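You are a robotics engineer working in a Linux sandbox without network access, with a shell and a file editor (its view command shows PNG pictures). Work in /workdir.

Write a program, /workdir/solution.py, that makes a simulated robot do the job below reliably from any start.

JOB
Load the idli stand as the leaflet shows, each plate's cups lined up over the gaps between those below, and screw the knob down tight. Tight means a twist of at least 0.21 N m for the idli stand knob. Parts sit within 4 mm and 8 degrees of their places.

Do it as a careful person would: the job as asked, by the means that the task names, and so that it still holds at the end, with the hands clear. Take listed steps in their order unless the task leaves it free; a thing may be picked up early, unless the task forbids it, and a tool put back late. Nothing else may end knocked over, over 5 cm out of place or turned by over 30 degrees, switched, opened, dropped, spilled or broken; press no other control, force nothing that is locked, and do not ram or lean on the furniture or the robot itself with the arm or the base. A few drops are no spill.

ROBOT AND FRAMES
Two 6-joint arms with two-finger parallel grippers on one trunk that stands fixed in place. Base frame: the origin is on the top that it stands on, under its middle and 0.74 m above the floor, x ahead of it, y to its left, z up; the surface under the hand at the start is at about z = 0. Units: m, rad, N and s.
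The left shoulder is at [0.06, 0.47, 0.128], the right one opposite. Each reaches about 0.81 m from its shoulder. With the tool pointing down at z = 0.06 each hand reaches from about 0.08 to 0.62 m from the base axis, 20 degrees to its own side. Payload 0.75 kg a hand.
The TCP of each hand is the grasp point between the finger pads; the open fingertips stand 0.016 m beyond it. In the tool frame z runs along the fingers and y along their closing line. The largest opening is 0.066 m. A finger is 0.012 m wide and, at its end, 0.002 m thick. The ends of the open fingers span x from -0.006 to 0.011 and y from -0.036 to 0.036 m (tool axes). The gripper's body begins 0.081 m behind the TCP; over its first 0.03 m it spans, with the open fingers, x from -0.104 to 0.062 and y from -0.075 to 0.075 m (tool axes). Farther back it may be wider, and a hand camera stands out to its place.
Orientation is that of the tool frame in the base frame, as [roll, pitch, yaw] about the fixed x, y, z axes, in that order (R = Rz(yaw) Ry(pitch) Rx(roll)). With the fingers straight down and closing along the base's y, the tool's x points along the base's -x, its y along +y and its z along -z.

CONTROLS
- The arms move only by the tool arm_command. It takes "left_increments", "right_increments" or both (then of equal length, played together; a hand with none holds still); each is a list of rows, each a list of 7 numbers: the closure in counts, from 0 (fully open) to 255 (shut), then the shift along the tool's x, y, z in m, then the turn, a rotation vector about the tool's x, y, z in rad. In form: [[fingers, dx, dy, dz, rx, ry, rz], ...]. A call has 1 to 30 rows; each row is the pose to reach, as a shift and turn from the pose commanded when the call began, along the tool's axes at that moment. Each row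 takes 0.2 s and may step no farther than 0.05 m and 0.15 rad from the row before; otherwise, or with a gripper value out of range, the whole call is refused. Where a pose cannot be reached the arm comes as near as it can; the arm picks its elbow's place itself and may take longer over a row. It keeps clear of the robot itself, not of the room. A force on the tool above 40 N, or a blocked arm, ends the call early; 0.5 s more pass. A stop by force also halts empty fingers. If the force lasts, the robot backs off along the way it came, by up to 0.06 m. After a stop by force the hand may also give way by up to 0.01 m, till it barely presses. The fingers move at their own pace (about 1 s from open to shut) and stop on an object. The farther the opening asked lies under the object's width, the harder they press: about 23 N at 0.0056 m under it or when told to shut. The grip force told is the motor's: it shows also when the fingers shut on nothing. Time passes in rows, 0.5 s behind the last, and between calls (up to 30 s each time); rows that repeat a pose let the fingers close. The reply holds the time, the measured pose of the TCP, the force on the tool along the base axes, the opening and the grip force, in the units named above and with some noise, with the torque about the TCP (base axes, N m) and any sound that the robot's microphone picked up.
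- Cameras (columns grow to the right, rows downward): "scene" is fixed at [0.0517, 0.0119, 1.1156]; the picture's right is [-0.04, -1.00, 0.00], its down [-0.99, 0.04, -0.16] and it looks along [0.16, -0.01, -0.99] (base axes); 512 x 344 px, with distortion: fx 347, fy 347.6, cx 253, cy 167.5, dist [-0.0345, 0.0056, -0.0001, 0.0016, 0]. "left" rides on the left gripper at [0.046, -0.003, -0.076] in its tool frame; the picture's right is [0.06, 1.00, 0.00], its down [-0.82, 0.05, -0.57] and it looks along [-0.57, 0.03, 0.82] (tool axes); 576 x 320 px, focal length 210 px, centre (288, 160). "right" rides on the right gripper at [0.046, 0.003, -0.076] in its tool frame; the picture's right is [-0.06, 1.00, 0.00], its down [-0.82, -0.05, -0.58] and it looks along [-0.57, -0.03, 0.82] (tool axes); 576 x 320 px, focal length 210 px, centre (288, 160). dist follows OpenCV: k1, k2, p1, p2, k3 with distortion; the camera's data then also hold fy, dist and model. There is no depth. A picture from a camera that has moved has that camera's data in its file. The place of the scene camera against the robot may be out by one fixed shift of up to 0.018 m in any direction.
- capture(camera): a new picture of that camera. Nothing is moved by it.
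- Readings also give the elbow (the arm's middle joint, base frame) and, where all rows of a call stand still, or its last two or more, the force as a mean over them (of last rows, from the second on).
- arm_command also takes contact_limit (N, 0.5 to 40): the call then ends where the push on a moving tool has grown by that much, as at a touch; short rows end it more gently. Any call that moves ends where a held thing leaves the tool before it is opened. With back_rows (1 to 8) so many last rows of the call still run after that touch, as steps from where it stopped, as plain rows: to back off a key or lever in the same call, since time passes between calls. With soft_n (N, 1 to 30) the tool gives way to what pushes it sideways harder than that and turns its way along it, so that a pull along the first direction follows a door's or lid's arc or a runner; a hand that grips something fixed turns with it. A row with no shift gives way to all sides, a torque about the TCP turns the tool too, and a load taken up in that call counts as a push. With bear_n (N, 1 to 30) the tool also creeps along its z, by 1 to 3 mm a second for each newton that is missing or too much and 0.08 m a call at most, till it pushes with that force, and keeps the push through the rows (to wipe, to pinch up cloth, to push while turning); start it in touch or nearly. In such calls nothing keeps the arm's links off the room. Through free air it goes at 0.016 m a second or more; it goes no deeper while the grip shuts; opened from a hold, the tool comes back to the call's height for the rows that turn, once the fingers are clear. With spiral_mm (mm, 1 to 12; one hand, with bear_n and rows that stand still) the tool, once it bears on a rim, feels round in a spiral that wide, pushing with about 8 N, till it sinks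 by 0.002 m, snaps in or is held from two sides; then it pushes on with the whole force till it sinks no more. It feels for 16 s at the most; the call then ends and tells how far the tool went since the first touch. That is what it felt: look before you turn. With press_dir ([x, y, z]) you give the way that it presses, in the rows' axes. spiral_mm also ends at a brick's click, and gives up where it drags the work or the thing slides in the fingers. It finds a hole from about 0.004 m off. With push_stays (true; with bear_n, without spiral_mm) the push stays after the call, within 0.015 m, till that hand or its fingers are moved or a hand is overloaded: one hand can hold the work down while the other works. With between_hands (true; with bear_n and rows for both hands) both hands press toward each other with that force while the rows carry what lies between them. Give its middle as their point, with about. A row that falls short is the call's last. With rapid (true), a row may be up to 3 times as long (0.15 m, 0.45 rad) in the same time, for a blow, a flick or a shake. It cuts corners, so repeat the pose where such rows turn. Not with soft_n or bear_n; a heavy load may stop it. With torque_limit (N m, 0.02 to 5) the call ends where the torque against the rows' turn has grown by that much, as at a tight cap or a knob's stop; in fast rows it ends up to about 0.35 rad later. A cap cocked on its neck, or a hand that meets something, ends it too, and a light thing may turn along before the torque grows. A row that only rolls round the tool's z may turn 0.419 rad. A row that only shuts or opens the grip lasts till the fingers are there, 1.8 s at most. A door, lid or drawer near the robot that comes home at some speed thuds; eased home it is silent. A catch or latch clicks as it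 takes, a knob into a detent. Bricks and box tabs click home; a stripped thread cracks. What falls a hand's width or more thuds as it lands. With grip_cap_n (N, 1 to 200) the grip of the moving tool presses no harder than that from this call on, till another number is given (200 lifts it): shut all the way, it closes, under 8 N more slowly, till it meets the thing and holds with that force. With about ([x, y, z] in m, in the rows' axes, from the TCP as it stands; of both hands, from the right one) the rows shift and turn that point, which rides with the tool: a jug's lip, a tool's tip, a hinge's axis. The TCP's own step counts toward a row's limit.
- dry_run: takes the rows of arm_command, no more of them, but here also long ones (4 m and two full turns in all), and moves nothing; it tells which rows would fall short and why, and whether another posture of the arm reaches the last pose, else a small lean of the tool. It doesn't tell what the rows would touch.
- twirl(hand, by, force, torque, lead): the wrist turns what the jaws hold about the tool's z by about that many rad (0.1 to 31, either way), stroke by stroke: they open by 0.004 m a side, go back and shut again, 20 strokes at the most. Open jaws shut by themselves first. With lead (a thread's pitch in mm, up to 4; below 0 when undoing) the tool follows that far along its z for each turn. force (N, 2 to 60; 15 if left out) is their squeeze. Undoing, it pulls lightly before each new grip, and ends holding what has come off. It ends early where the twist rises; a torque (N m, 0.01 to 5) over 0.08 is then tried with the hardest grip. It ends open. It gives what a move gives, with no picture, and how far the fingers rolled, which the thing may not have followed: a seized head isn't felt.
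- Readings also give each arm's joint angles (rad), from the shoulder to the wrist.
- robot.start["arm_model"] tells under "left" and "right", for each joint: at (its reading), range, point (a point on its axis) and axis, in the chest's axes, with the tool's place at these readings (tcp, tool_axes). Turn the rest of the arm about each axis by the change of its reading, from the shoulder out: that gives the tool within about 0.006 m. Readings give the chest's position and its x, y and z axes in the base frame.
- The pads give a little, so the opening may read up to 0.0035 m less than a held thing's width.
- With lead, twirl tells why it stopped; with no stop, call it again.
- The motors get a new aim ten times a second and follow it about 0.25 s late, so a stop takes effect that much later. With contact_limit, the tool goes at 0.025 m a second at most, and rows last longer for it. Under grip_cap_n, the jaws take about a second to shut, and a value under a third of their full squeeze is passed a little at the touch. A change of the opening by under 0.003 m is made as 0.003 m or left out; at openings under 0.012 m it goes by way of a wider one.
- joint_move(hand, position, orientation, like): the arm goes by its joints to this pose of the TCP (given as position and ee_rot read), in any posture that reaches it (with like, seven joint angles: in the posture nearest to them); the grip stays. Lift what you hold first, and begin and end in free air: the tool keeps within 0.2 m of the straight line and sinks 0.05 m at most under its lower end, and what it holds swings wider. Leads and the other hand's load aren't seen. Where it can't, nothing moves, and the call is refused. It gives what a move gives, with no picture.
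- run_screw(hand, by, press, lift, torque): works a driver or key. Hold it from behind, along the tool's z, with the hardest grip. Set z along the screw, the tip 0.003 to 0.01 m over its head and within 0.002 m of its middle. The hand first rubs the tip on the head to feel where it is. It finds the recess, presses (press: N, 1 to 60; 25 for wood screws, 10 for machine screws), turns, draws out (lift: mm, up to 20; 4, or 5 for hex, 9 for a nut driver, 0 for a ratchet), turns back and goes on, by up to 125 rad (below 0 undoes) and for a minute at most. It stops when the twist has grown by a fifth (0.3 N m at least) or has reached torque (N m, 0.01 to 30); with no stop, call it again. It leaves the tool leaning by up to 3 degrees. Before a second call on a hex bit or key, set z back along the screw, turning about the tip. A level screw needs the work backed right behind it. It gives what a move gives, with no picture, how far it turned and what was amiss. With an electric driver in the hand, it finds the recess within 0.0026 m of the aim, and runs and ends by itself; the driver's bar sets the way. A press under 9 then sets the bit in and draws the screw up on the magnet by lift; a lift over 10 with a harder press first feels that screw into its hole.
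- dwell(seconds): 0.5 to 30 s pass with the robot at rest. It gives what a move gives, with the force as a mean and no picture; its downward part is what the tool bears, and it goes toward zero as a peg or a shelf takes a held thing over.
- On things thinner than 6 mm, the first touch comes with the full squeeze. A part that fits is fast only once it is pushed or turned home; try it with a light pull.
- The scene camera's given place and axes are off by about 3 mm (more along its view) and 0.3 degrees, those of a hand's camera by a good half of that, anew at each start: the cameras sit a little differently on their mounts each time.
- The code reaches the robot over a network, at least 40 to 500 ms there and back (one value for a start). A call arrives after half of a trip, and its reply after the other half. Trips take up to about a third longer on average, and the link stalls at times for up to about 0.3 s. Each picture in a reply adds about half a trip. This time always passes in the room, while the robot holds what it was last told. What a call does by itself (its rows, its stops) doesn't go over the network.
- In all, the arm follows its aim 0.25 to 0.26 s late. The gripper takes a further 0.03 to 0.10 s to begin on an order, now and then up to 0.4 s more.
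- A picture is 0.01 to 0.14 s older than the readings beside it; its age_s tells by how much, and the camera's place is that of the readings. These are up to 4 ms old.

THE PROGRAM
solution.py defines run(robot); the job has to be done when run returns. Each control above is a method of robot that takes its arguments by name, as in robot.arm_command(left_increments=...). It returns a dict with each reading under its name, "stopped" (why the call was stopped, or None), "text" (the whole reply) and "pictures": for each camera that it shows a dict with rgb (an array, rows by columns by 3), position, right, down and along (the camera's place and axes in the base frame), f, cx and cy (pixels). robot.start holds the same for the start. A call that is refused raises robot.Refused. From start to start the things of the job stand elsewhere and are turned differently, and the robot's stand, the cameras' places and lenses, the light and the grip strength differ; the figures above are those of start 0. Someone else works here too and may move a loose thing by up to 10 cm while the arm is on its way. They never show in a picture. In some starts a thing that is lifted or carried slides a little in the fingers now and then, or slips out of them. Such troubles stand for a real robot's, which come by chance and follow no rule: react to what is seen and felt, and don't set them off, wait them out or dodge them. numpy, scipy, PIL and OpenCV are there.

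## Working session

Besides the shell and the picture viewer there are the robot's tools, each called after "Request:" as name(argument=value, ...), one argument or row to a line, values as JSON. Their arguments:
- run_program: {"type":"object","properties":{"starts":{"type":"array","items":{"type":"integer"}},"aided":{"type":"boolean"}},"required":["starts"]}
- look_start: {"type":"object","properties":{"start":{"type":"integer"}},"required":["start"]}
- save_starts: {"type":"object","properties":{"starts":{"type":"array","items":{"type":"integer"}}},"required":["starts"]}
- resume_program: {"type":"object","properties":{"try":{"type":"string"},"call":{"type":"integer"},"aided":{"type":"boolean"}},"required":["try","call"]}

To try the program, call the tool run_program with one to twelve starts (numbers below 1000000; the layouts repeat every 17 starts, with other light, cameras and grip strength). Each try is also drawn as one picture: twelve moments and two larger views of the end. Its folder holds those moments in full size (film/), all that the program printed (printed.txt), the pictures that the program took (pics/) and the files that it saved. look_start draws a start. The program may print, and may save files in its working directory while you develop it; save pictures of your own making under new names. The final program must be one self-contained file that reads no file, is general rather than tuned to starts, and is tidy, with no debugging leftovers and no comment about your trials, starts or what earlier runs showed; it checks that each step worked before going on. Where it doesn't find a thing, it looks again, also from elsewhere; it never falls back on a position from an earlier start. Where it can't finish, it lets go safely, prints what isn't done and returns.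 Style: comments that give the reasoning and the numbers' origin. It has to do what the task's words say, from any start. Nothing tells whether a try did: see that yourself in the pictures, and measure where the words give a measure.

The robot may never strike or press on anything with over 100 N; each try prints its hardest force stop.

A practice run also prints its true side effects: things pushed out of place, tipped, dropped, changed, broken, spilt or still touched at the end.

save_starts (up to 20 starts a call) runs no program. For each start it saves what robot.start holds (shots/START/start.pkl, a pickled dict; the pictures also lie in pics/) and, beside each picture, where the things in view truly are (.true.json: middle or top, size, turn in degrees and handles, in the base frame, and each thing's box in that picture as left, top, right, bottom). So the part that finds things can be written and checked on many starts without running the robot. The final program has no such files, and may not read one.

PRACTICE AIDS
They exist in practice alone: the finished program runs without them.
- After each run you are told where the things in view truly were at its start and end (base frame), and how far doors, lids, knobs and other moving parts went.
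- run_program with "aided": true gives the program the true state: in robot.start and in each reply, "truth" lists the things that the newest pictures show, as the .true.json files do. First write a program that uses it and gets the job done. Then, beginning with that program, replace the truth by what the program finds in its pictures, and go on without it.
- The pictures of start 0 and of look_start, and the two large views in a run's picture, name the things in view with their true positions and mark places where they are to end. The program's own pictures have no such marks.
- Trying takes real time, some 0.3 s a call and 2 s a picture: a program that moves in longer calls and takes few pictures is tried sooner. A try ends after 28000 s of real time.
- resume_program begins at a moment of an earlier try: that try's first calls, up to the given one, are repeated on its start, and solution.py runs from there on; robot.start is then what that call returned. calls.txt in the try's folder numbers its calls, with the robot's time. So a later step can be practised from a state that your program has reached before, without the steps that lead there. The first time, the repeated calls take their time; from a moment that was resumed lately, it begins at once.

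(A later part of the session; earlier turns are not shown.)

```bash
cd /workdir && cat src/a_geom.py src/b_see.py
```

```text
import copy
from collections import namedtuple

import cv2
import numpy as np

MM = 1e-3
DEG = np.pi / 180
UP = np.array([0.0, 0.0, 1.0])
QUARTER = np.pi / 2

# ---------------------------------------------------------------- the parts
# Sizes measured in close-up pictures. A part's frame lies on its axis, at the
# level where it would touch the table.
HEIGHT = {"spacer": 17 * MM, "collar": 9 * MM, "plate": 27 * MM, "knob": 26 * MM, "stand": 162 * MM}
RADIUS = {"spacer": 9.5 * MM, "collar": 14.2 * MM, "plate": 83 * MM, "knob": 16.4 * MM, "stand": 60.3 * MM}
HUB_RADIUS = 10 * MM
SHEET = 14 * MM           # top of a plate's sheet, and of the batter
CUP_RING, CUP_RADIUS = 46.6 * MM, 28.5 * MM
BORE, CHAMFER = 4.3 * MM, 1.0 * MM
FOOT = 3.6 * MM           # thickness of the stand's disc
ROD_RADIUS, THREAD_RADIUS, THREAD_LENGTH = 3.7 * MM, 4.0 * MM, 14 * MM
COUNTERBORE = 5.5 * MM    # the knob slips this far over the rod before its thread begins


# ----------------------------------------------------------------- geometry
def turn(vector):
    return cv2.Rodrigues(np.asarray(vector, float))[0]


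def turn_vector(matrix):
    sine = 0.5 * np.array([matrix[2, 1] - matrix[1, 2], matrix[0, 2] - matrix[2, 0], matrix[1, 0] - matrix[0, 1]])
    size = np.linalg.norm(sine)
    return sine * np.arctan2(size, (np.trace(matrix) - 1) / 2) / max(size, 1e-12)


def frame(position=(0, 0, 0), axes=None):
    pose = np.eye(4)
    pose[:3, 3] = position
    if axes is not None:
        pose[:3, :3] = axes
    return pose


def twist(six):
    """Pose from a shift and a rotation vector."""
    return frame(six[:3], turn(six[3:]))


def spin(axis, angle):
    return frame(axes=turn(np.eye(3)[axis] * angle))


def inverse(pose):
    return frame(-pose[:3, :3].T @ pose[:3, 3], pose[:3, :3].T)


def squared_up(pose):
    """The nearest pose with exactly square axes; rounding errors would otherwise grow from step to step."""
    left, _, right = np.linalg.svd(pose[:3, :3])
    return frame(pose[:3, 3], left @ right)


def carry(pose, points):
    return points @ pose[:3, :3].T + pose[:3, 3]


def shifted(pose, shift):
    return frame(shift) @ pose


def adjoint(pose):
    """Takes a small twist given in `pose`'s frame into the frame that `pose` is given in."""
    out = np.zeros((6, 6))
    out[:3, :3] = out[3:, 3:] = pose[:3, :3]
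    out[:3, 3:] = np.cross(pose[:3, 3], pose[:3, :3].T).T
    return out


def wrap(angle, period=2 * np.pi):
    return (angle + period / 2) % period - period / 2


def unit(angle):
    angle = np.asarray(angle, float)
    return np.stack([np.cos(angle), np.sin(angle), 0 * angle], -1)


def attitude(heading, lean):
    """Tool axes with the fingers leaning from straight down toward `heading`, the camera behind them."""
    return (spin(2, heading) @ spin(1, np.pi - lean))[:3, :3]


def heading_of(tool):
    return np.arctan2(-tool[0, 1], tool[1, 1])


def yaw_of(pose):
    return np.arctan2(pose[1, 0], pose[0, 0])


def read_pose(reply, side):
    roll, pitch, yaw = reply[side + "_ee_rot"]
    return frame(reply[side + "_position"]) @ spin(2, yaw) @ spin(1, pitch) @ spin(0, roll)


def camera_pose(picture):
    axes = np.column_stack([picture["right"], picture["down"], picture["along"]])
    return squared_up(frame(picture["position"], axes))


# --------------------------------------------------------------- arm model
class Chain:
    """Kinematics of one arm: as its motors read it, and as it truly is for given error terms."""

    AXES = (2, 1, 1, 2, 1, 2)
    # Spreads of the error terms. The joints' zero offsets make up the stated
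    # 2 to 6 degrees; the mount's spread is the stated one.
    SPREAD = np.concatenate([
        [0.012, 0.012, 0.015, 0.03, 0.03, 0.03],          # joint zeros
        [0.003] * 3 + [0.008] * 3,                        # foot of the arm
        ([0.0004] * 3 + [0.0015] * 3) * 5,                # links
        [0.0015] * 3 + [0.004] * 3,                       # camera mount
        [0.02] * 4,                                       # sag under its own weight, rad per m of lever
        [0.01] * 4,                                       # more sag under a plate
    ])

    def __init__(self, start, side):
        model = start["arm_model"][side]
        points = np.array(model["point"]) + start["chest position"]
        tcp = np.array(model["tcp"]) + start["chest position"]
        self.shoulder = points[1]
        self.upper = np.linalg.norm(points[3] - points[1])
        self.fore = np.linalg.norm(points[5] - points[3])
        self.hand = np.linalg.norm(tcp - points[5])
        self.mount = inverse(read_pose(start, side)) @ camera_pose(start["pictures"][side])

    def joints(self, pose):
        """Bearing, upper arm's slope, elbow's bend (0 is straight), forearm roll, wrist bend, hand roll."""
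        to_wrist = pose[:3, 3] - self.hand * pose[:3, 2] - self.shoulder
        span = np.linalg.norm(to_wrist)
        cosine = (span ** 2 - self.upper ** 2 - self.fore ** 2) / (2 * self.upper * self.fore)
        elbow = np.arccos(np.clip(cosine, -1, 1))
        bearing = np.arctan2(to_wrist[1], to_wrist[0])
        slope = np.arccos(to_wrist[2] / span) - np.arctan2(self.fore * np.sin(elbow),
                                                           self.upper + self.fore * np.cos(elbow))
        wrist = (turn(UP * bearing) @ turn([0, slope + elbow, 0])).T @ pose[:3, :3]
        return np.array([bearing, slope, elbow, np.arctan2(wrist[1, 2], wrist[0, 2]),
                         np.arccos(np.clip(wrist[2, 2], -1, 1)), np.arctan2(wrist[2, 1], -wrist[2, 0])])

    def links(self, angles, faults=np.zeros((6, 6))):
        """The frame ahead of each joint, then the tool's."""
        pose, out = frame(self.shoulder), []
        for axis, angle, fault, length in zip(self.AXES, angles, faults, (0, self.upper, self.fore, 0, 0, self.hand)):
            out.append(pose @ twist(fault))
            pose = out[-1] @ spin(axis, angle) @ frame(UP * length)
        return out + [pose]

    def true(self, read, errors, load):
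        """True tool and camera poses for a read pose, and the camera's twist (base frame) per error term."""
        angles = self.joints(read)
        weight_at = read[:3, 3] - 0.1 * read[:3, 2]
        levers = np.zeros((6, 8))
        for j, link in enumerate(self.links(angles)[1:5], 1):
            for k, point in ((j - 1, weight_at), (j + 3, read[:3, 3])):
                levers[j, k] = -np.cross(link[:3, self.AXES[j]], point - link[:3, 3])[2]
        levers[:, 4:] *= load
        links = self.links(angles + errors[:6] + levers @ errors[48:], errors[6:42].reshape(6, 6))
        camera = links[6] @ self.mount @ twist(errors[42:48])
        moves = [adjoint(link) for link in links[:6]]
        by_joint = np.column_stack([move[:, 3 + axis] for move, axis in zip(moves, self.AXES)])
        return links[6], camera, np.hstack([by_joint, *moves, adjoint(camera), by_joint @ levers])


# ----------------------------------------------------------------- pictures
# Corners of one finger in the tool frame: x, distance outward from its pad, z.
FINGER = np.array([[-4.5, 0, 16.5], [8, 0, 16.5], [-4.5, 3, 16.5], [8, 3, 16.5], [29, 0, -50], [27, 16, -45],
                   [-18, 0, -66], [-18, 25, -66], [36, 0, -66], [36, 25, -60]]) * MM


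class View:
    """One picture of a hand camera, with the pose that the motors read for it."""

    def __init__(self, picture, side, chain, width, load):
        self.side, self.load = side, load
        self.read = camera_pose(picture) @ inverse(chain.mount)
        self.focal = picture["f"]
        self.centre = np.array([picture["cx"], picture["cy"]]) - 0.5
        # The square root evens out the grain between dark and bright areas.
        self.colour = cv2.GaussianBlur(np.sqrt(picture["rgb"].astype(np.float32) / 255), (0, 0), 0.6)
        self.gray = self.colour.mean(axis=2)
        self.red = 2 * (self.colour[..., 0] - self.colour[..., 1])
        self.free = np.zeros(self.gray.shape, np.uint8)
        self.free[3:-3, 3:-3] = 1
        for sign in (-1, 1):
            corners = (FINGER + [0, width / 2, 0]) * [1, sign, 1]
            pixels = self.project(carry(inverse(chain.mount), corners)).astype(np.int32)
            cv2.fillConvexPoly(self.free, cv2.convexHull(pixels), 0)
        self.free = cv2.erode(self.free, np.ones((7, 7), np.uint8))
        self.blinds = []     # discs that hide what is behind them: (pose in the camera's frame, radius)

    def project(self, points):
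        pixels = points[..., :2] / np.maximum(points[..., 2:], 5 * MM) * self.focal + self.centre
        return np.clip(pixels, -1e4, 1e4)

    def sees(self, points):
        pixels = self.project(points)
        seen = (points[..., 2] > 0.02) & (sample(self.free, pixels, cv2.INTER_NEAREST) > 0)
        for disc, radius in self.blinds:
            middle, normal = disc[:3, 3], disc[:3, 2]
            share = (middle @ normal) / (points @ normal + 1e-9)
            inside = np.linalg.norm(points * share[..., None] - middle, axis=-1) < radius
            seen &= ~(inside & (share > 0) & (share < 1) & (abs((points - middle) @ normal) > 6 * MM))
        return seen


def sample(image, pixels, how=cv2.INTER_LINEAR):
    grid = pixels.astype(np.float32).reshape(-1, pixels.shape[-2], 2)
    return cv2.remap(image, grid, None, how).reshape(pixels.shape[:-1] + image.shape[2:])


def outline(kind, eye, focal, covered=0.0, mounted=False):
    """Points on the edges that a part shows to an eye: rows of place, direction, outward direction, polarity.

    Polarity 1 means brighter inside, -1 darker inside, 0 either way. Other parts hide the
    rod or the hub up to the height `covered`; a `mounted` part has the rod through its bore.
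    """
    rows = []

    def circle(radius, z, polarity, half=0, at=(0, 0, 0)):
        to_eye = eye - at - UP * z
        count = int(np.clip(2 * np.pi * radius * focal / np.linalg.norm(to_eye) / 3.5, 10, 56))
        out = unit(np.arctan2(to_eye[1], to_eye[0]) + (np.arange(count) + 0.5) * 2 * np.pi / count)
        out = out[half * (out @ to_eye - radius) >= 0]      # half: 1 the near side, -1 the far side
        rows.append(np.column_stack([out * radius + at + UP * z, np.cross(UP, out), out, np.full(len(out), polarity)]))

    def flanks(radius, low, high, polarity):
        away = np.hypot(eye[0], eye[1])
        if away < 2 * radius or high <= low:
            return
        count = int(np.clip((high - low) * away * focal / np.sum((eye - UP * high) ** 2) / 3.5, 2, 24))
        for sign in (-1, 1):
            out = unit(np.arctan2(eye[1], eye[0]) + sign * np.arccos(radius / away))
            rows.append(np.array([[*(out * radius + UP * z), *UP, *out, polarity]
                                  for z in np.linspace(low, high, count)]))

    def bore(top):
        circle(BORE + CHAMFER, top, -1, 1)
        if not mounted:
            circle(BORE, top - CHAMFER, -1, -1)

    radius, top = RADIUS[kind], HEIGHT[kind]
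    close = np.linalg.norm(eye - UP * top) < 0.2     # from farther off the small edges blur into each other
    if kind == "plate":
        for cup in unit(np.arange(4) * QUARTER):
            circle(CUP_RADIUS, SHEET, 1, at=cup * CUP_RING)
        circle(radius, SHEET, 1, -1)
        if close and not covered:
            bore(top)
            circle(HUB_RADIUS, top, 0, -1)
            flanks(HUB_RADIUS, SHEET + 2 * MM, top - 2 * MM, 0)
    elif kind == "stand":
        if covered < 40 * MM:
            circle(radius, FOOT, 1)
        flanks(THREAD_RADIUS, max(covered, top - THREAD_LENGTH) + MM, top - 2 * MM, 0)
        flanks(ROD_RADIUS, max(covered + 6 * MM, top - 0.07), top - THREAD_LENGTH - 3 * MM, 0)
    elif kind == "knob":
        # Eight lobes; this is their mean radius, and that of the flat top.
        circle(14.8 * MM, top - 1.5 * MM, 1, -1)
        circle(15.3 * MM, 9.5 * MM, 1, 1)
        flanks(15.8 * MM, 11 * MM, top - 4 * MM, 1)
    elif not covered:
        # Steel is brighter than the table, but may be darker than a plate behind it.
        if close or not mounted:
            circle(radius, top, not mounted, -1)
            circle(radius - 0.2 * MM, top, not mounted, 1)
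        if close:
            bore(top)
            flanks(radius, 2 * MM, top - 2 * MM, 0)
            circle(radius, 0, 0, 1)
    return np.vstack(rows) if rows else np.zeros((0, 10))


class Contour:
    """A part's outline laid over a picture, for a pose given in the camera's frame."""

    def __init__(self, view, thing, pose):
        self.view, self.kind, self.pose = view, thing.kind, pose
        self.image = view.red if thing.kind == "knob" else view.gray
        rows = outline(thing.kind, inverse(pose)[:3, 3], view.focal, thing.covered, thing.mounted)
        self.total = len(rows)
        self.rows = rows[view.sees(carry(pose, rows[:, :3]))] if len(rows) else rows
        self.support = 0.0

    def lay(self, motion):
        """Pixels, outward normals, and the pixels moved along those per unit of twist."""
        pose = self.pose @ twist(motion)
        points = carry(pose, self.rows[:, :3])
        pixels = self.view.project(points)
        along, out = (self.view.project(points + 1e-5 * self.rows[:, k:k + 3] @ pose[:3, :3].T) - pixels for k in (3, 6))
        normals = along[:, ::-1] * [1, -1] / (np.linalg.norm(along, axis=1, keepdims=True) + 1e-12)
        normals *= np.sign(np.sum(normals * out, axis=1, keepdims=True))
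        slope = np.column_stack([normals, -np.sum(normals * points[:, :2], axis=1) / points[:, 2]])
        slope = slope * self.view.focal / points[:, 2:] @ pose[:3, :3]
        return pixels, normals, np.hstack([slope, np.cross(self.rows[:, :3], slope)])

    def steps(self, pixels, normals, half):
        """Brightness step across each edge point, signed so that the expected one is positive."""
        step = sample(self.image, pixels - half * normals) - sample(self.image, pixels + half * normals)
        return np.where(self.rows[:, 9] == 0, abs(step), step * self.rows[:, 9])

    def search(self, prior):
        """The yaw and the shift in the picture at which most of the outline meets an edge, given the twist's covariance."""
        slopes, yaws = self.lay(np.zeros(6))[2], [0.0]
        if self.kind == "plate":
            # Steps of 0.04 rad move a cup by under 2 mm.
            yaws = 0.04 * np.array(sorted(range(-5, 6), key=abs)[:1 + 2 * int(2.5 * np.sqrt(prior[5, 5]) / 0.04)])
        reach = np.clip(2.5 * np.sqrt(np.einsum("ni,ij,nj->n", slopes, prior, slopes).max()), 2, 28)
        ticks = np.arange(-np.ceil(reach), np.ceil(reach) + 1)
        shifts = np.stack(np.meshgrid(ticks, ticks), -1).reshape(-1, 1, 2)
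        found = []
        for yaw in yaws:
            pixels, normals, _ = self.lay(np.eye(6)[5] * yaw)
            # Capped, so that one glaring edge cannot outvote many faint ones.
            scores = np.tanh(self.steps(pixels + shifts, normals, 1.2) / 0.1).mean(axis=1)
            scores -= 0.1 * np.sum(shifts[:, 0] ** 2, axis=1) / reach ** 2
            found.append((yaw, shifts[scores.argmax(), 0], scores.max()))
        return max(found, key=lambda option: option[2])[:2]

    def edges(self, pixels, normals, reach):
        """Distance along each normal to the best edge within `reach` pixels, and whether there is one."""
        ticks = np.arange(-reach - 0.5, reach + 0.6, 0.5)
        steps = self.steps(pixels + ticks[:, None, None] * normals, normals, 0.8)
        peaks = (steps[1:-1] >= steps[:-2]) & (steps[1:-1] > steps[2:]) & (steps[1:-1] > 0.018)
        rank = peaks * np.sqrt(abs(steps[1:-1])) * np.exp(-(ticks[1:-1, None] / reach) ** 2)
        best, index = rank.argmax(axis=0) + 1, np.arange(len(pixels))
        before, peak, after = (steps[best + k, index] for k in (-1, 0, 1))
        fine = np.clip(0.25 * (before - after) / np.minimum(before - 2 * peak + after, -1e-6), -0.25, 0.25)
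        return ticks[best] + fine, rank.max(axis=0) > 0


def align(contours, prior):
    """Twists that bring the contours onto the picture's edges, given their joint covariance.

    Returns the twists and their covariance, and leaves with each contour the
    share of its points that found an edge.
    """
    count = len(contours)
    motion, stiffness = np.zeros((count, 6)), np.linalg.inv(prior)
    motion[:, 5], shifts = zip(*(contour.search(prior[6 * k:6 * k + 6, 6 * k:6 * k + 6])
                                 for k, contour in enumerate(contours)))
    for reach, tolerance in ((3, 2.0), (3, 1.2), (2, 0.8), (2, 0.7), (1.5, 0.7)):
        targets = []
        for k, contour in enumerate(contours):
            pixels, normals, _ = contour.lay(motion[k])
            distance, found = contour.edges(pixels + shifts[k], normals, reach)
            targets.append((pixels + shifts[k] + normals * distance[:, None], found))
            contour.support = np.mean(found & (abs(distance) < 1.0))
        for step in range(3):
            information, pull = stiffness.copy(), -stiffness @ motion.ravel()
            for k, (contour, (target, found)) in enumerate(zip(contours, targets)):
                pixels, normals, slopes = contour.lay(motion[k])
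                miss = np.sum((target - pixels) * normals, axis=1)
                # One pixel per point: three times the scatter, as the errors along an edge go together.
                weight = found / (1 + (miss / (tolerance + (0 if step else np.linalg.norm(shifts[k])))) ** 2)
                if contour.kind == "knob":
                    weight = weight / 4
                information[6 * k:6 * k + 6, 6 * k:6 * k + 6] += slopes.T @ (slopes * weight[:, None])
                pull[6 * k:6 * k + 6] += slopes.T @ (weight * miss)
            motion += np.linalg.solve(information, pull).reshape(count, 6)
        shifts = np.zeros((count, 2))
    return motion.ravel(), np.linalg.inv(information)


def refit(view, thing, pose, tool):
    """A held part's pose in the camera's frame, found from its last one, and the share of its outline that fits.

    `tool` is given in that frame too.
    """
    view.blinds = []
    tilts = thing.kind != "knob"     # a knob's outline is much the same at any small tilt
    usual = np.repeat([1.2 * MM, 0.02 if tilts else 0.001], 3)

    def fit(start, spreads):
        for spread in spreads:
            contour = Contour(view, thing, start)
            if len(contour.rows) < 8:
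                return 0.0, start
            start = start @ twist(align([contour], np.diag(usual * spread) ** 2)[0])
        return contour.support, start

    near = fit(pose, (1.0, 0.5))
    # It may have slid along the pads, or swung between them. A wide search can be misled, so it has to win clearly.
    pads = tool @ frame(UP * 8 * MM)
    starts = [pads @ spin(1, swing * DEG) @ inverse(pads) @ pose for swing in ((0, -7, 7, -15, 15) if tilts else (0,))]
    far = max((fit(start, (3.0, 1.0, 0.5)) for start in starts), key=lambda option: option[0])
    return far if far[0] > near[0] + 0.15 else near


# ---------------------------------------------------------------- the world
class Thing:
    def __init__(self, kind, index):
        self.kind, self.index = kind, index     # index: where its x, y, z and yaw stand in the state
        self.covered, self.mounted = 0.0, False
        self.misses = 0                         # pictures in a row that should have shown it and didn't


class World:
    """Kalman filter over both arms' error terms and the places of the things.

    The read pose of a hand is degrees off, but in a way that a few constant
    terms describe. Every picture of things of known size on the flat table
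    refines those terms along with the places.
    """

    NEEDED = {"plate": 0.5, "stand": 0.4, "spacer": 0.5, "collar": 0.5, "knob": 0.35}   # share of an outline

    def __init__(self, chains):
        self.chains, size = chains, len(Chain.SPREAD)
        self.terms = {side: slice(k * size, (k + 1) * size) for k, side in enumerate(chains)}
        self.mean = np.zeros(size * len(chains))
        self.cov = np.diag(np.tile(Chain.SPREAD, len(chains)) ** 2)
        self.things = []

    def add(self, kind, place, spread, on=None):
        self.things.append(Thing(kind, len(self.mean)))
        self.mean, self.cov = np.pad(self.mean, (0, 4)), np.pad(self.cov, (0, 4))
        self.put(self.things[-1], place, spread, on)
        return self.things[-1]

    def put(self, thing, place, spread, on=None):
        """Sets a thing's x, y, z and yaw anew; with `on`, its x and y go with those of that thing."""
        own = slice(thing.index, thing.index + 4)
        keep = np.eye(len(self.mean))
        keep[own] = 0
        if on:
            keep[thing.index:thing.index + 2, on.index:on.index + 2] = np.eye(2)
        self.mean[own] = place
        self.cov = keep @ self.cov @ keep.T
        self.cov[own, own] += np.diag(np.square(spread))

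    def loosen(self, things, spread):
        """Allows for the things having moved, together, by about this x, y, z and yaw."""
        for axis, amount in enumerate(spread):
            where = [thing.index + axis for thing in things]
            self.cov[np.ix_(where, where)] += amount ** 2

    def place(self, thing):
        return self.mean[thing.index:thing.index + 3].copy()

    def yaw(self, thing):
        return self.mean[thing.index + 3]

    def pose(self, thing):
        return frame(self.place(thing), turn(UP * self.yaw(thing)))

    def all(self, kind):
        return [thing for thing in self.things if thing.kind == kind]

    def apart(self, thing, place):
        return np.linalg.norm((self.place(thing) - place)[:2])

    def true(self, side, read, load):
        return self.chains[side].true(read, self.mean[self.terms[side]], load)

    def camera(self, view):
        return self.true(view.side, view.read, view.load)[1]

    def observe(self, view, things):
        """Takes in a picture. Returns the things that it confirms, and those that it should show but doesn't."""
        _, camera, by_term = self.true(view.side, view.read, view.load)
        missed, entries = [], []
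        for thing in things:
            pose = inverse(camera) @ self.pose(thing)
            contour = Contour(view, thing, pose)
            height = (inverse(pose)[2, 3] - SHEET) / np.linalg.norm(pose[:3, 3])
            # Far or grazing views add bias rather than knowledge.
            fair = thing.kind == "stand" or height > 0.2 and len(contour.rows) >= 0.3 * contour.total
            if fair and len(contour.rows) >= 8 and np.linalg.norm(pose[:3, 3]) < 0.6:
                entries.append((thing, contour))
        while entries:
            gain = np.zeros((6 * len(entries), len(self.mean)))
            by_camera = np.vstack([-adjoint(inverse(contour.pose)) for _, contour in entries])
            gain[:, self.terms[view.side]] = by_camera @ adjoint(inverse(camera)) @ by_term
            for k, (thing, _) in enumerate(entries):
                gain[6 * k:6 * k + 3, thing.index:thing.index + 3] = self.pose(thing)[:3, :3].T
                gain[6 * k + 5, thing.index + 3] = 1
            # What the terms leave unexplained in a camera's pose, and the bias of one outline's fit.
            stray = np.diag(np.repeat([0.25 * MM, 0.0012], 3) ** 2)
            bias = np.diag(np.tile(np.repeat([0.2 * MM, 0.002], 3), len(entries)) ** 2)
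            prior = gain @ self.cov @ gain.T + by_camera @ stray @ by_camera.T + bias
            motion, posterior = align([contour for _, contour in entries], prior)
            worst = min(entries, key=lambda entry: entry[1].support - self.NEEDED[entry[0].kind])
            if worst[1].support < self.NEEDED[worst[0].kind]:
                entries.remove(worst)
                missed.append(worst[0])
                continue
            blend = np.linalg.solve(prior, gain @ self.cov).T
            self.mean = self.mean + blend @ motion
            self.cov = self.cov - blend @ (prior - posterior) @ blend.T
            self.cov = (self.cov + self.cov.T) / 2
            break
        return [thing for thing, _ in entries], missed
```

```bash
cd /workdir && cat src/c_arm.py src/d_find.py src/e_plan.py
```

```text
# ----------------------------------------------------------------- the arms
class Mishap(Exception):
    """A step did not work out. The job takes a fresh look and goes on from what it finds."""


class Arm:
    """Moves one hand to true poses. Commands and readings are in the motors' terms; the world translates."""

    FULL_OPENING = 0.066
    # How far a command must lead each joint, going up and going down in angle, before
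    # friction lets it follow (rad). Gravity makes the two unequal. The values are on
    # the low side, so as not to overshoot; every small step corrects them.
    LEAD = {1: np.array([1, -3, -1, 3, 2, 3]) * 1e-3, -1: np.array([-1.5, -34, -12, -4, -7, -4]) * 1e-3}
    SLACK = np.array([0.8, 2.5, 4, 6, 6, 6]) * 1e-3          # a joint is not reversed for less: it jitters as much
    MORE_LEAD = np.array([5, 28, 14, 14, 10, 12]) * 1e-3     # the most that friction adds to that in any posture
    STIFFNESS = {1: 160, 2: 350}                             # of shoulder and elbow, N m a radian

    def __init__(self, robot, side, world):
        self.robot, self.side, self.world, self.chain = robot, side, world, world.chains[side]
        self.reply = robot.start
        self.opening = self.FULL_OPENING
        self.lead, self.way = dict(self.LEAD), np.ones(6)
        self.held = None     # the thing in the fingers
        self.grip = None     # and its pose in the camera's frame
        self.aim = self.read
        self.regain()

    @property
    def read(self):
        return read_pose(self.reply, self.side)

    @property
    def width(self):
        return self.reply[self.side + "_width"]

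    @property
    def twist(self):
        """The torque against a clockwise turn of an upright hand, with the wrist's own friction in it."""
        return -self.read[:3, 2] @ self.reply[self.side + "_ft_torque"]

    @property
    def rolled(self):
        """The last joint's commanded angle."""
        return self.chain.joints(self.aim)[5]

    @property
    def load(self):
        return float(bool(self.held) and self.held.kind in ("plate", "stand"))

    @property
    def tool(self):
        return self.world.true(self.side, self.read, self.load)[0]

    @property
    def camera(self):
        return self.world.true(self.side, self.read, self.load)[1]

    @property
    def part(self):
        """The true pose of the held thing."""
        return self.camera @ self.grip

    def holding(self, part):
        """The tool pose that gives the held thing this pose."""
        return part @ inverse(self.part) @ self.tool

    def to_read(self, tool):
        """The reading at which the tool truly has this pose."""
        read = tool
        for _ in range(4):
            read = read @ inverse(self.world.true(self.side, read, self.load)[0]) @ tool
        return read

    def regain(self):
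        """Rows count from the commanded pose, which is unknown after a stop. An absolute move sets it anew."""
        self.aim = self.read
        try:
            self.reply = self.robot.joint_move(hand=self.side, position=self.reply[self.side + "_position"],
                                               orientation=self.reply[self.side + "_ee_rot"],
                                               like=self.reply[self.side + "_joint angles"])
        except self.robot.Refused:
            pass     # then the reading is the best guess, good to about a centimetre

    def play(self, poses):
        counts = int(round(255 * (1 - self.opening / self.FULL_OPENING)))
        for first in range(0, len(poses), 30):
            steps = [inverse(self.aim) @ pose for pose in poses[first:first + 30]]
            rows = [[counts, *map(float, step[:3, 3]), *map(float, turn_vector(step[:3, :3]))] for step in steps]
            self.reply = self.robot.arm_command(**{self.side + "_increments": rows})
            self.aim = squared_up(self.aim @ steps[-1])
            # Friction leaves the tool up to 3 cm off its command; more means that it has fallen short.
            if self.reply["stopped"] or np.linalg.norm((self.read - self.aim)[:3, 3]) > 0.05:
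                reason = self.reply["stopped"] or "it fell short"
                self.regain()
                raise Mishap(f"the {self.side} arm stopped: {reason}")

    def fingers(self, opening):
        self.opening = opening
        self.play([self.aim] * 3)

    def roll(self, angle, pace=0.21):
        """Turns the last joint alone, by `pace` a row."""
        # In calls of under half a turn, beyond which a rotation vector would be ambiguous.
        calls = int(abs(angle) / 2.6) + 1
        count = int(abs(angle) / calls / pace) + 1
        for _ in range(calls):
            rows = [self.aim @ spin(2, angle * share) for share in np.arange(1, count + 1) / count / calls]
            self.play(rows + rows[-1:] * 2)

    def press(self, newtons):
        """Adds this much downward push. Done joint by joint, since a lower pose would also push sideways."""
        angles = self.chain.joints(self.aim)
        links = self.chain.links(angles)
        for j, stiffness in self.STIFFNESS.items():
            angles[j] += newtons * np.linalg.norm((links[6] - links[j])[:2, 3]) / stiffness
        self.play(self.path(self.aim, self.chain.links(angles)[6]))

    def fits(self, kind):
        """Whether the shut fingers stand as wide as such a part. The pads give by up to 3.5 mm."""
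        return -5.5 * MM < self.width - GRIP_WIDTH[kind] < 4 * MM

    def path(self, start, goal, polar=False):
        """Rows from one pose to another: straight, or swung round the shoulder so as to keep clear of it."""
        hub, ends = frame(self.chain.shoulder), []
        for pose in (start, goal):
            bearing = polar * np.arctan2(*(pose - hub)[1::-1, 3])
            local = spin(2, -bearing) @ inverse(hub) @ pose
            # The heading is taken the way round that passes the arm's own direction, not the wrist's stop.
            heading = polar * heading_of(local)
            ends.append((bearing, heading, local[:3, 3], turn(-UP * heading) @ local[:3, :3]))
        (bearing, heading, first, axes), (last_bearing, last_heading, last, last_axes) = ends
        swing, veer, tip = last_bearing - bearing, last_heading - heading, turn_vector(last_axes @ axes.T)
        length = np.hypot(np.linalg.norm(last - first), swing * max(first[0], last[0]))
        # Rows may be 0.05 m and 0.15 rad long, of which the friction's lead takes up to a third.
        # The ends are eased, which makes the middle rows 1.57 times the mean.
        count = int(1.57 * max(length / 0.028, np.hypot(np.linalg.norm(tip), swing + veer) / 0.1)) + 1
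        return [hub @ spin(2, bearing + share * swing)
                @ frame(first + share * (last - first), turn(UP * (heading + share * veer)) @ turn(share * tip) @ axes)
                for share in (1 - np.cos(np.pi * np.arange(1, count + 1) / count)) / 2]

    def follow(self, poses):
        """Goes through read poses, each joint commanded past its goal by the lag that friction gives it."""
        at, rows = self.chain.joints(self.read), [self.aim]
        for pose in poses:
            want = self.chain.joints(pose)
            self.way = np.where(wrap(want - at) * self.way < -self.SLACK, -self.way, self.way)
            at = np.where(wrap(want - at) * self.way > 0, want, at)
            row = self.chain.links(want + np.where(self.way > 0, self.lead[1], self.lead[-1]))[6]
            step = inverse(rows[-1]) @ row
            fits = np.linalg.norm(step[:3, 3]) < 0.048 and np.linalg.norm(turn_vector(step[:3, :3])) < 0.145
            rows += [row] if fits else self.path(rows[-1], row)
        self.play(rows[1:] + rows[-1:] * 2)     # two rows at rest let the arm catch up

    def move(self, *tools, polar=False):
        """Goes through true tool poses in free air, to within some millimetres."""
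        poses = [self.read]
        for tool in tools:
            poses += self.path(poses[-1], self.to_read(tool), polar)
        self.lead = dict(self.LEAD)
        self.follow(poses[1:])

    def rise(self):
        if aloft(self.tool)[2, 3] > self.tool[2, 3] + 0.01:
            self.move(aloft(self.tool))

    def step(self, tool):
        """A short move that also learns the friction here, and so ends within about a millimetre."""
        goal = self.to_read(tool)
        want = self.chain.joints(goal)
        need = wrap(want - self.chain.joints(self.read))
        self.follow(self.path(self.read, goal))
        left = wrap(want - self.chain.joints(self.read))
        for sign, usual in self.LEAD.items():
            # Half of what is left over is learnt, the rest being jitter. The bound keeps the lead
            # from winding up against something that blocks the tool.
            lead = self.lead[sign] + 0.5 * left * (self.way == sign) * (need * sign > 0)
            self.lead[sign] = usual + np.clip(lead - usual, -self.MORE_LEAD, self.MORE_LEAD)

    def settle(self, tool, across=0.8 * MM, along=1.2 * MM, tries=8):
        """Steps until the tool is this near its goal sideways and in height. Tells whether it got there."""
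        for _ in range(tries):
            self.step(tool)
            miss = (self.tool - tool)[:3, 3]
            if np.hypot(*miss[:2]) < across and abs(miss[2]) < along:
                return True
        return False

    def look(self):
        picture = self.robot.capture(camera=self.side)["pictures"][self.side]
        view = View(picture, self.side, self.chain, self.width, self.load)
        if self.held:
            kind = self.held.kind
            view.blinds.append((self.grip @ frame(UP * SHEET), RADIUS[kind] + 3 * MM) if kind == "plate" else
                               (frame(carry(self.grip, UP * HEIGHT[kind] / 2)), RADIUS[kind] + 6 * MM))
        return view


# ------------------------------------------------------------ finding things
LIKELY = 0.38     # a part scores 0.4 to 0.7 in `likeness`; print and reflections stay under 0.35


class Chart:
    """A picture redrawn as seen from straight above, on a grid that covers what the hands can reach."""

    PITCH = 1.5 * MM
    X, Y = np.meshgrid(np.arange(-0.06, 0.64, PITCH), np.arange(-0.72, 0.72, PITCH))
    # The circles by which a part is found: its height, then each one's radius and whether it is brighter inside.
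    RINGS = {"plate": (SHEET, [(CUP_RADIUS, 1)]),
             "stand": (FOOT, [(RADIUS["stand"], 1)]),
             "knob": (20 * MM, [(15.5 * MM, 1)]),
             "collar": (HEIGHT["collar"], [(RADIUS["collar"], 0.65), (BORE + CHAMFER / 2, -0.35)]),
             "spacer": (HEIGHT["spacer"], [(RADIUS["spacer"], 0.6), (BORE + CHAMFER / 2, -0.4)])}

    def __init__(self, view, camera, height, image):
        ground = np.dstack([self.X, self.Y, np.full_like(self.X, height)]).astype(np.float32)
        points = carry(inverse(camera).astype(np.float32), ground)
        self.image = sample(image, view.project(points))
        # Lower than about 35 degrees over the table, a spacer's bore no longer shows.
        steep = np.hypot(self.X - camera[0, 3], self.Y - camera[1, 3]) < 1.45 * (camera[2, 3] - height)
        self.valid = (view.sees(points) & steep).astype(np.float32)

    @classmethod
    def place(cls, index):
        return np.array([cls.X.flat[index], cls.Y.flat[index], 0.0])

    @classmethod
    def within(cls, place, radius):
        return np.hypot(cls.X - place[0], cls.Y - place[1]) < radius

    def rings(self, rings):
        """At each cell: how strongly the rings about it are edges of the right sign, and how much of them is seen."""
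        slopes = np.dstack([cv2.Sobel(self.image, -1, *order) for order in ((1, 0), (0, 1))]) / 8
        # An edge counts by its direction once it is clear of the grain: the steel is dim from one side, glaring from another.
        slopes *= (self.valid / (np.linalg.norm(slopes, axis=2) + 0.015))[..., None]
        half = int(max(radius for radius, _ in rings) / self.PITCH) + 4
        offsets = np.dstack(np.meshgrid(*[np.arange(-half, half + 1.0)] * 2))
        span = np.linalg.norm(offsets, axis=2)
        bands = [np.exp(-0.5 * ((span - radius / self.PITCH) / 0.9) ** 2) for radius, _ in rings]
        kernel = sum(weight * band / band.sum() for band, (_, weight) in zip(bands, rings))
        score = sum(cv2.filter2D(slopes[..., k], -1, -kernel * offsets[..., k] / np.maximum(span, 1)) for k in (0, 1))
        return score, cv2.filter2D(self.valid, -1, abs(kernel))


def likeness(world, views, kind, z):
    """How much each cell looks like the middle of such a part standing at height z (0 to about 0.7), and its yaw."""
    height, rings = Chart.RINGS[kind]
    charts = (Chart(view, world.camera(view), z + height, view.red if kind == "knob" else view.gray) for view in views)
    score, seen = sum(np.array(chart.rings(rings)) for chart in charts)
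    if kind != "plate":
        return score / (seen + 0.5), np.zeros_like(score)
    # Four cups in a square. Before the camera is calibrated each may be some millimetres off.
    score, yaws = cv2.dilate(score, np.ones((3, 3), np.uint8)), np.arange(0, 90, 5) * DEG
    totals = []
    for yaw in yaws:
        cups = np.round(unit(yaw + np.arange(4) * QUARTER)[:, 1::-1] * CUP_RING / Chart.PITCH).astype(int)
        found, shown = (sum(np.roll(layer, cup, (0, 1)) for cup in cups) for layer in (score, seen))
        totals.append(found / np.maximum(shown + 0.5, 3.5))
    return np.max(totals, axis=0), yaws[np.argmax(totals, axis=0)]


def leaflet_distance(world, views):
    """Each cell's distance from the leaflet's foot: from what no view shows as bare table and is no part."""
    least = np.full(Chart.X.shape, np.inf)
    for view in views:
        chart = Chart(view, world.camera(view), 0.0, view.gray)
        table = np.percentile(chart.image[chart.valid > 0], 35)     # most of any view is the dark table
        least = np.minimum(least, np.where(chart.valid > 0, cv2.blur(chart.image, (5, 5)) / table, np.inf))
    bright = np.isfinite(least) & (least > 1.35)
    for thing in world.things:
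        bright[Chart.within(world.place(thing), RADIUS[thing.kind] + 0.02)] = False
    bright = cv2.morphologyEx(bright.astype(np.uint8), cv2.MORPH_OPEN, np.ones((9, 9), np.uint8))
    outside, inside = (cv2.distanceTransform(mask, cv2.DIST_L2, 5) for mask in (1 - bright, bright))
    return Chart.PITCH * (outside - inside)


# ----------------------------------------------------------------- planning
ORDER = ("spacer", "plate") * 4 + ("collar", "knob")     # as the leaflet shows
# Height of each part's frame on the loaded stand. The lowest spacer rests on a boss;
# a plate's hub begins 12 mm above the bottom of its cups.
HUB_FROM, BOSS = 12 * MM, 12 * MM
SEATS = BOSS + np.cumsum([0] + [HEIGHT[below] - HUB_FROM * (above == "plate") for below, above in zip(ORDER, ORDER[1:])])
# Leaning by 32 degrees, the hand's body passes the rod and its camera still clears a plate's rim.
# At 46 degrees it reaches things close beside the plates, and the camera just clears the table.
LEAN, FAR_LEAN = 32 * DEG, 46 * DEG
FINGERTIP = np.array([7.5, 0, 16]) * MM     # the corner that is lowest in such a lean
GRIP_WIDTH = {"spacer": 19 * MM, "plate": 20 * MM, "collar": 28.4 * MM, "knob": 32 * MM, "stand": 8 * MM}
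# The fingers take a plate's hub, the top of the rod, and the knob well above the collar that it will meet.
GRIP_FROM = {"plate": SHEET, "stand": SEATS[8], "knob": 4 * MM}
PLAY = 14 * MM          # by so much the fingers stand wider than the part that they go round
CRUISE = 0.225          # TCP height at which a plate clears the rod even when the arm sags by 2 cm

Way = namedtuple("Way", "merit arm heading lean")     # a way to put a hand round a thing


def grasp(kind, place, heading, lean):
    """The tool pose that holds a part standing at `place`, with 2.5 mm of air under the fingers."""
    axes = attitude(heading, lean)
    tip = FINGERTIP * [bool(lean), 1, 1]     # an upright hand has the part on its own axis, so as to turn it
    return frame(place + UP * (GRIP_FROM.get(kind, 0) + 2.5 * MM) - axes @ tip, axes)


def aloft(tool):
    # An upright hand has less reach at that height, and has only the knob to carry or to clear.
    height = CRUISE - 0.015 * (tool[2, 2] < -0.97)
    return shifted(tool, UP * max(height - tool[2, 3], 0))


def drawn_back(tool, distance):
    return shifted(tool, -distance * unit(heading_of(tool)))


def box(*spans):
    ticks = [np.linspace(low, high, int((high - low) / 15) + 2) for low, high in spans]
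    return np.stack(np.meshgrid(*ticks), -1).reshape(-1, 3) * MM


# Points throughout the hand in the tool frame, from the stated spans and from pictures of it.
HOUSING = box((-104, -64), (-25, 25), (-140, -96))
BODY = np.vstack([box((-35, 25), (-75, 75), (-120, -81)),       # the fingers' rail
                  box((35, 62), (-15, 15), (-95, -70)),         # the camera, with the housing opposite it
                  box((-35, 35), (-35, 35), (-240, -120)),      # motor and wrist
                  HOUSING])
BLADE = np.vstack([box((-4.5 - 0.17 * back, 8 + 0.32 * back), (0, 3 + 0.25 * back), (16 - back, 16 - back))
                   for back in range(0, 81, 8)])
HAND = {kind: np.vstack([BODY] + [(BLADE + [0, (width + PLAY) / 2, 0]) * [1, sign, 1] for sign in (-1, 1)])
        for kind, width in GRIP_WIDTH.items()}


def ease(chain, tool):
    """1 where the arm takes this pose with room to spare, 0 at a joint's limit or a singular posture."""
    _, slope, elbow, roll, bend, hand = chain.joints(tool)
    return min(1.0, (elbow - 0.2) / 0.6, (2.85 - elbow) / 0.3, (1.35 - slope) / 0.2, (bend - 0.25) / 0.25,
               (2.1 - bend) / 0.15, (2.3 - abs(roll)) / 0.5, (2.9 - abs(hand)) / 0.4)


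class Room:
    """What the hands must keep clear of: upright columns, and the leaflet."""

    def __init__(self, world, leaflet, loose, stand=None, level=0):
        """`loose` lie on the table, and the stand bears the first `level` parts."""
        self.leaflet = leaflet
        # Columns are x, y, radius and height. First the mast between the arms, which leans back from a round foot.
        columns = [(0, 0, 0.053, 0.075), (0, 0, 0.035, 0.11), (0, 0, 0.022, 0.16), (-0.02, 0, 0.025, 0.26),
                   (-0.06, 0, 0.035, 1.0)]
        for chain in world.chains.values():
            columns += [(*chain.shoulder[:2], 0.085, 0.09), (*chain.shoulder[:2], 0.07, 0.19)]
        for thing in loose:
            x, y, z = world.place(thing)
            columns += ([(x, y, RADIUS["plate"], z + SHEET), (x, y, HUB_RADIUS, z + HEIGHT["plate"])]
                        if thing.kind == "plate" else [(x, y, RADIUS[thing.kind], z + HEIGHT[thing.kind])])
        if stand:
            x, y, _ = world.place(stand)
            columns += [(x, y, THREAD_RADIUS, HEIGHT["stand"]), (x, y, RADIUS["stand"], FOOT)]
            columns += [(x, y, RADIUS["plate"], SEATS[k] + SHEET) for k in range(level) if ORDER[k] == "plate"]
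        self.columns = np.array(columns)

    def gaps(self, points):
        """Each point's level distance from each column, and from the leaflet."""
        cells = (points[None, :, :2] - Chart.place(0)[:2]) / Chart.PITCH
        cells = np.clip(cells, 0, np.array(Chart.X.shape[::-1]) - 1)
        # The leaflet leans back by half its height; a little less is assumed.
        return (np.linalg.norm(points[:, None, :2] - self.columns[:, :2], axis=2) - self.columns[:, 2],
                sample(self.leaflet, cells)[0] + 0.4 * points[:, 2])

    def free_radius(self, places):
        columns, leaflet = self.gaps(places)
        return np.minimum(columns.min(axis=1), leaflet)

    def clearance(self, points):
        columns, leaflet = self.gaps(points)
        return min(np.maximum(columns, points[:, 2:] - self.columns[:, 3]).min(), leaflet.min())

    def merit(self, chain, tool, kind):
        """Above 0 if the hand can come straight down to this pose with its fingers round such a part; 1 at best."""
        merit = min(ease(chain, tool), ease(chain, aloft(tool)))
        if merit > 0:
            # 6 mm for what the hand strays on its way down; beyond 26 mm more room is no gain.
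            merit = min(merit, (self.clearance(carry(tool, HAND[kind])) - 6 * MM) / (20 * MM))
        # Among equals, the posture with the wrist least turned.
        return merit - 0.02 * abs(chain.joints(tool)[5])
```

```bash
cd /workdir && cat src/f_scene.py
```

```text
# ------------------------------------------------------------- what is where
class Scene:
    """Finds the things with the hand cameras and keeps track of them."""

    # Where a hand looks from: x, y toward its own side, z, heading toward its own side, lean (m, degrees).
    # The second round is for what the first has not shown.
    ROUNDS = ([(0.20, 0.42, 0.30, -20, 0), (0.30, 0.42, 0.30, 0, -20), (0.30, 0.20, 0.30, -20, -20),
               (0.20, 0.20, 0.30, -50, 0), (0.15, 0.20, 0.28, -90, -15), (0.25, 0.25, 0.26, -45, 15)],
              [(0.28, 0.52, 0.25, 20, -20), (0.36, 0.30, 0.25, -10, -20), (0.38, 0.14, 0.25, -70, -5),
               (0.24, 0.14, 0.25, -135, -10), (0.12, 0.14, 0.25, -40, -10), (0.14, 0.28, 0.25, -140, -20),
               (0.28, 0.30, 0.25, -170, -10)])
    REST = (0.22, 0.37, 0.27, -75, 5)     # out of the other hand's way, with the stand in view

    def __init__(self, robot):
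        self.world = World({side: Chain(robot.start, side) for side in ("left", "right")})
        self.arms = [Arm(robot, side, self.world) for side in self.world.chains]
        self.parked = []
        self.stand = None
        self.stack = []          # the parts on the rod, from below
        self.leaflet = None      # distance from the leaflet, on the chart's grid
        self.surveyed = False

    def loose(self, kind=None):
        """The parts on the table, those nearest to the stand first."""
        taken = [self.stand] + self.stack + [arm.held for arm in self.arms]
        things = [thing for thing in self.world.things if thing not in taken and kind in (None, thing.kind)]
        return sorted(things, key=lambda thing: self.world.apart(thing, self.rod) if self.stand else 0)

    def plates(self):
        return [thing for thing in self.stack if thing.kind == "plate"]

    @property
    def rod(self):
        return self.world.place(self.stand) * [1, 1, 0]

    @property
    def marker(self):
        """What shows best where the stand is: its top plate, or else its own disc."""
        return ([self.stand] + self.plates())[-1]

    def showing(self):
        """The stand and what no plate covers on it."""
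        if not self.stand or any(arm.held is self.stand for arm in self.arms):
            return []
        return [self.stand] + self.stack[self.stack.index(self.marker) if self.plates() else 0:]

    def room(self, level=None, without=()):
        loose = [thing for thing in self.loose() if thing not in without]
        return Room(self.world, self.leaflet, loose, None if level is None else self.stand, level)

    def view(self, arm):
        view = arm.look()
        from_world = inverse(self.world.camera(view))
        view.blinds += [(from_world @ self.world.pose(thing) @ frame(UP * SHEET), RADIUS[thing.kind] + 3 * MM)
                        for thing in self.stack if thing.kind in ("plate", "knob")]
        return view

    def look(self, arm):
        """Takes a picture and learns from it. Returns it and the things that it confirms."""
        view = self.view(arm)
        seen, missed = self.world.observe(view, self.loose() + self.showing())
        for thing in seen + missed:
            thing.misses = 0 if thing in seen else thing.misses + 1
        return view, seen

    def confirm(self, arm, thing):
        # A second picture, in case the grain spoilt the first.
        if not any(thing in self.look(arm)[1] for _ in range(2)):
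            raise Mishap(f"the {thing.kind} is not where it was seen")

    def watch_stand(self, arm):
        """Has the resting hand make sure that the stand has stayed; a held plate hides it from `arm`."""
        other, = (other for other in self.arms if other is not arm)
        trial = copy.copy(self.world)     # from that far off it can tell a move, but not refine the place
        trial.cov = trial.cov.copy()
        trial.loosen([self.marker], [4 * MM, 4 * MM, 0, 0.05])
        _, missed = trial.observe(self.view(other), [self.marker])
        if missed or trial.apart(self.marker, self.world.place(self.marker)) > 6 * MM:
            raise Mishap("the stand is not where it was seen")

    def go_to_outlook(self, arm, outlook):
        x, y, z, heading, lean = outlook
        sign = np.sign(arm.chain.shoulder[1])
        arm.opening = Arm.FULL_OPENING
        arm.move(frame([x, sign * y, z], attitude(sign * heading * DEG, lean * DEG)), polar=True)

    def hand_over(self, arm=None):
        """Gives the table to this arm: any other goes to its rest."""
        for other in self.arms:
            if other is not arm and other not in self.parked:
                other.rise()
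                self.go_to_outlook(other, self.REST)
        self.parked = [other for other in self.arms if other is not arm]

    def lacking(self):
        return [kind for kind in RADIUS if len(self.world.all(kind)) < max(ORDER.count(kind), 1)]

    def survey(self):
        """Forgets the loose parts and finds them afresh."""
        world, views, sightings = self.world, [], 0
        world.things = [thing for thing in world.things if thing not in self.loose()]
        self.hand_over()
        for outlooks in self.ROUNDS:
            for arm in self.arms:
                self.hand_over(arm)
                for outlook in outlooks:
                    self.go_to_outlook(arm, outlook)
                    view, seen = self.look(arm)
                    views.append(view)
                    sightings += self.marker in seen
                    # Plates are found at once: they calibrate the arm for the pictures to come.
                    self.find("plate", views[-1:])
            if self.stand and (sightings < 3 or self.marker.misses > 1):
                self.find_stand_again(views)
            for kind in ("plate", "stand", "knob", "collar", "spacer"):
                self.find(kind, views)
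            if not self.lacking():
                break
        if not self.stand:
            raise Mishap("the stand was not found")
        if self.leaflet is None:
            self.leaflet = leaflet_distance(world, views)
        self.surveyed = True

    def find(self, kind, views):
        world = self.world
        if kind not in self.lacking():
            return
        score, yaw = likeness(world, views, kind, 0.0)
        for thing in world.things:
            score[Chart.within(world.place(thing), 0.8 * (RADIUS[thing.kind] + RADIUS[kind]))] = 0
        while kind in self.lacking() and score.max() > LIKELY:
            cell = score.argmax()
            score[Chart.within(Chart.place(cell), 1.6 * RADIUS[kind])] = 0
            spread = [0.02, 0.02, 0.1 * MM, 0.08] if kind == "plate" else [3 * MM, 3 * MM, 0.1 * MM, 0.0]
            thing = world.add(kind, [*Chart.place(cell), yaw.flat[cell]], spread)
            if not sum(len(world.observe(view, [thing])[0]) for view in views):
                world.things.remove(thing)
            elif kind == "stand":
                self.stand = thing

    def find_stand_again(self, views):
        world, marker = self.world, self.marker
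        score, yaw = likeness(world, views, marker.kind, world.place(marker)[2])
        score[~Chart.within(self.rod, 0.13)] = 0     # nobody moves it by more than 10 cm
        cell = score.argmax()
        if score.max() < LIKELY:
            raise Mishap("the stand was not found again")
        self.stand_moved(Chart.place(cell) - self.rod, yaw.flat[cell] - world.yaw(marker))
        for view in views:
            view.blinds = []
            world.observe(view, [marker])

    def stand_moved(self, shift, turned=0.0):
        for thing in [self.stand] + self.stack:
            self.world.mean[thing.index:thing.index + 4] += [*shift[:2], 0, turned]
        self.world.loosen([self.stand] + self.stack, [3 * MM, 3 * MM, 0, 0.05])
```

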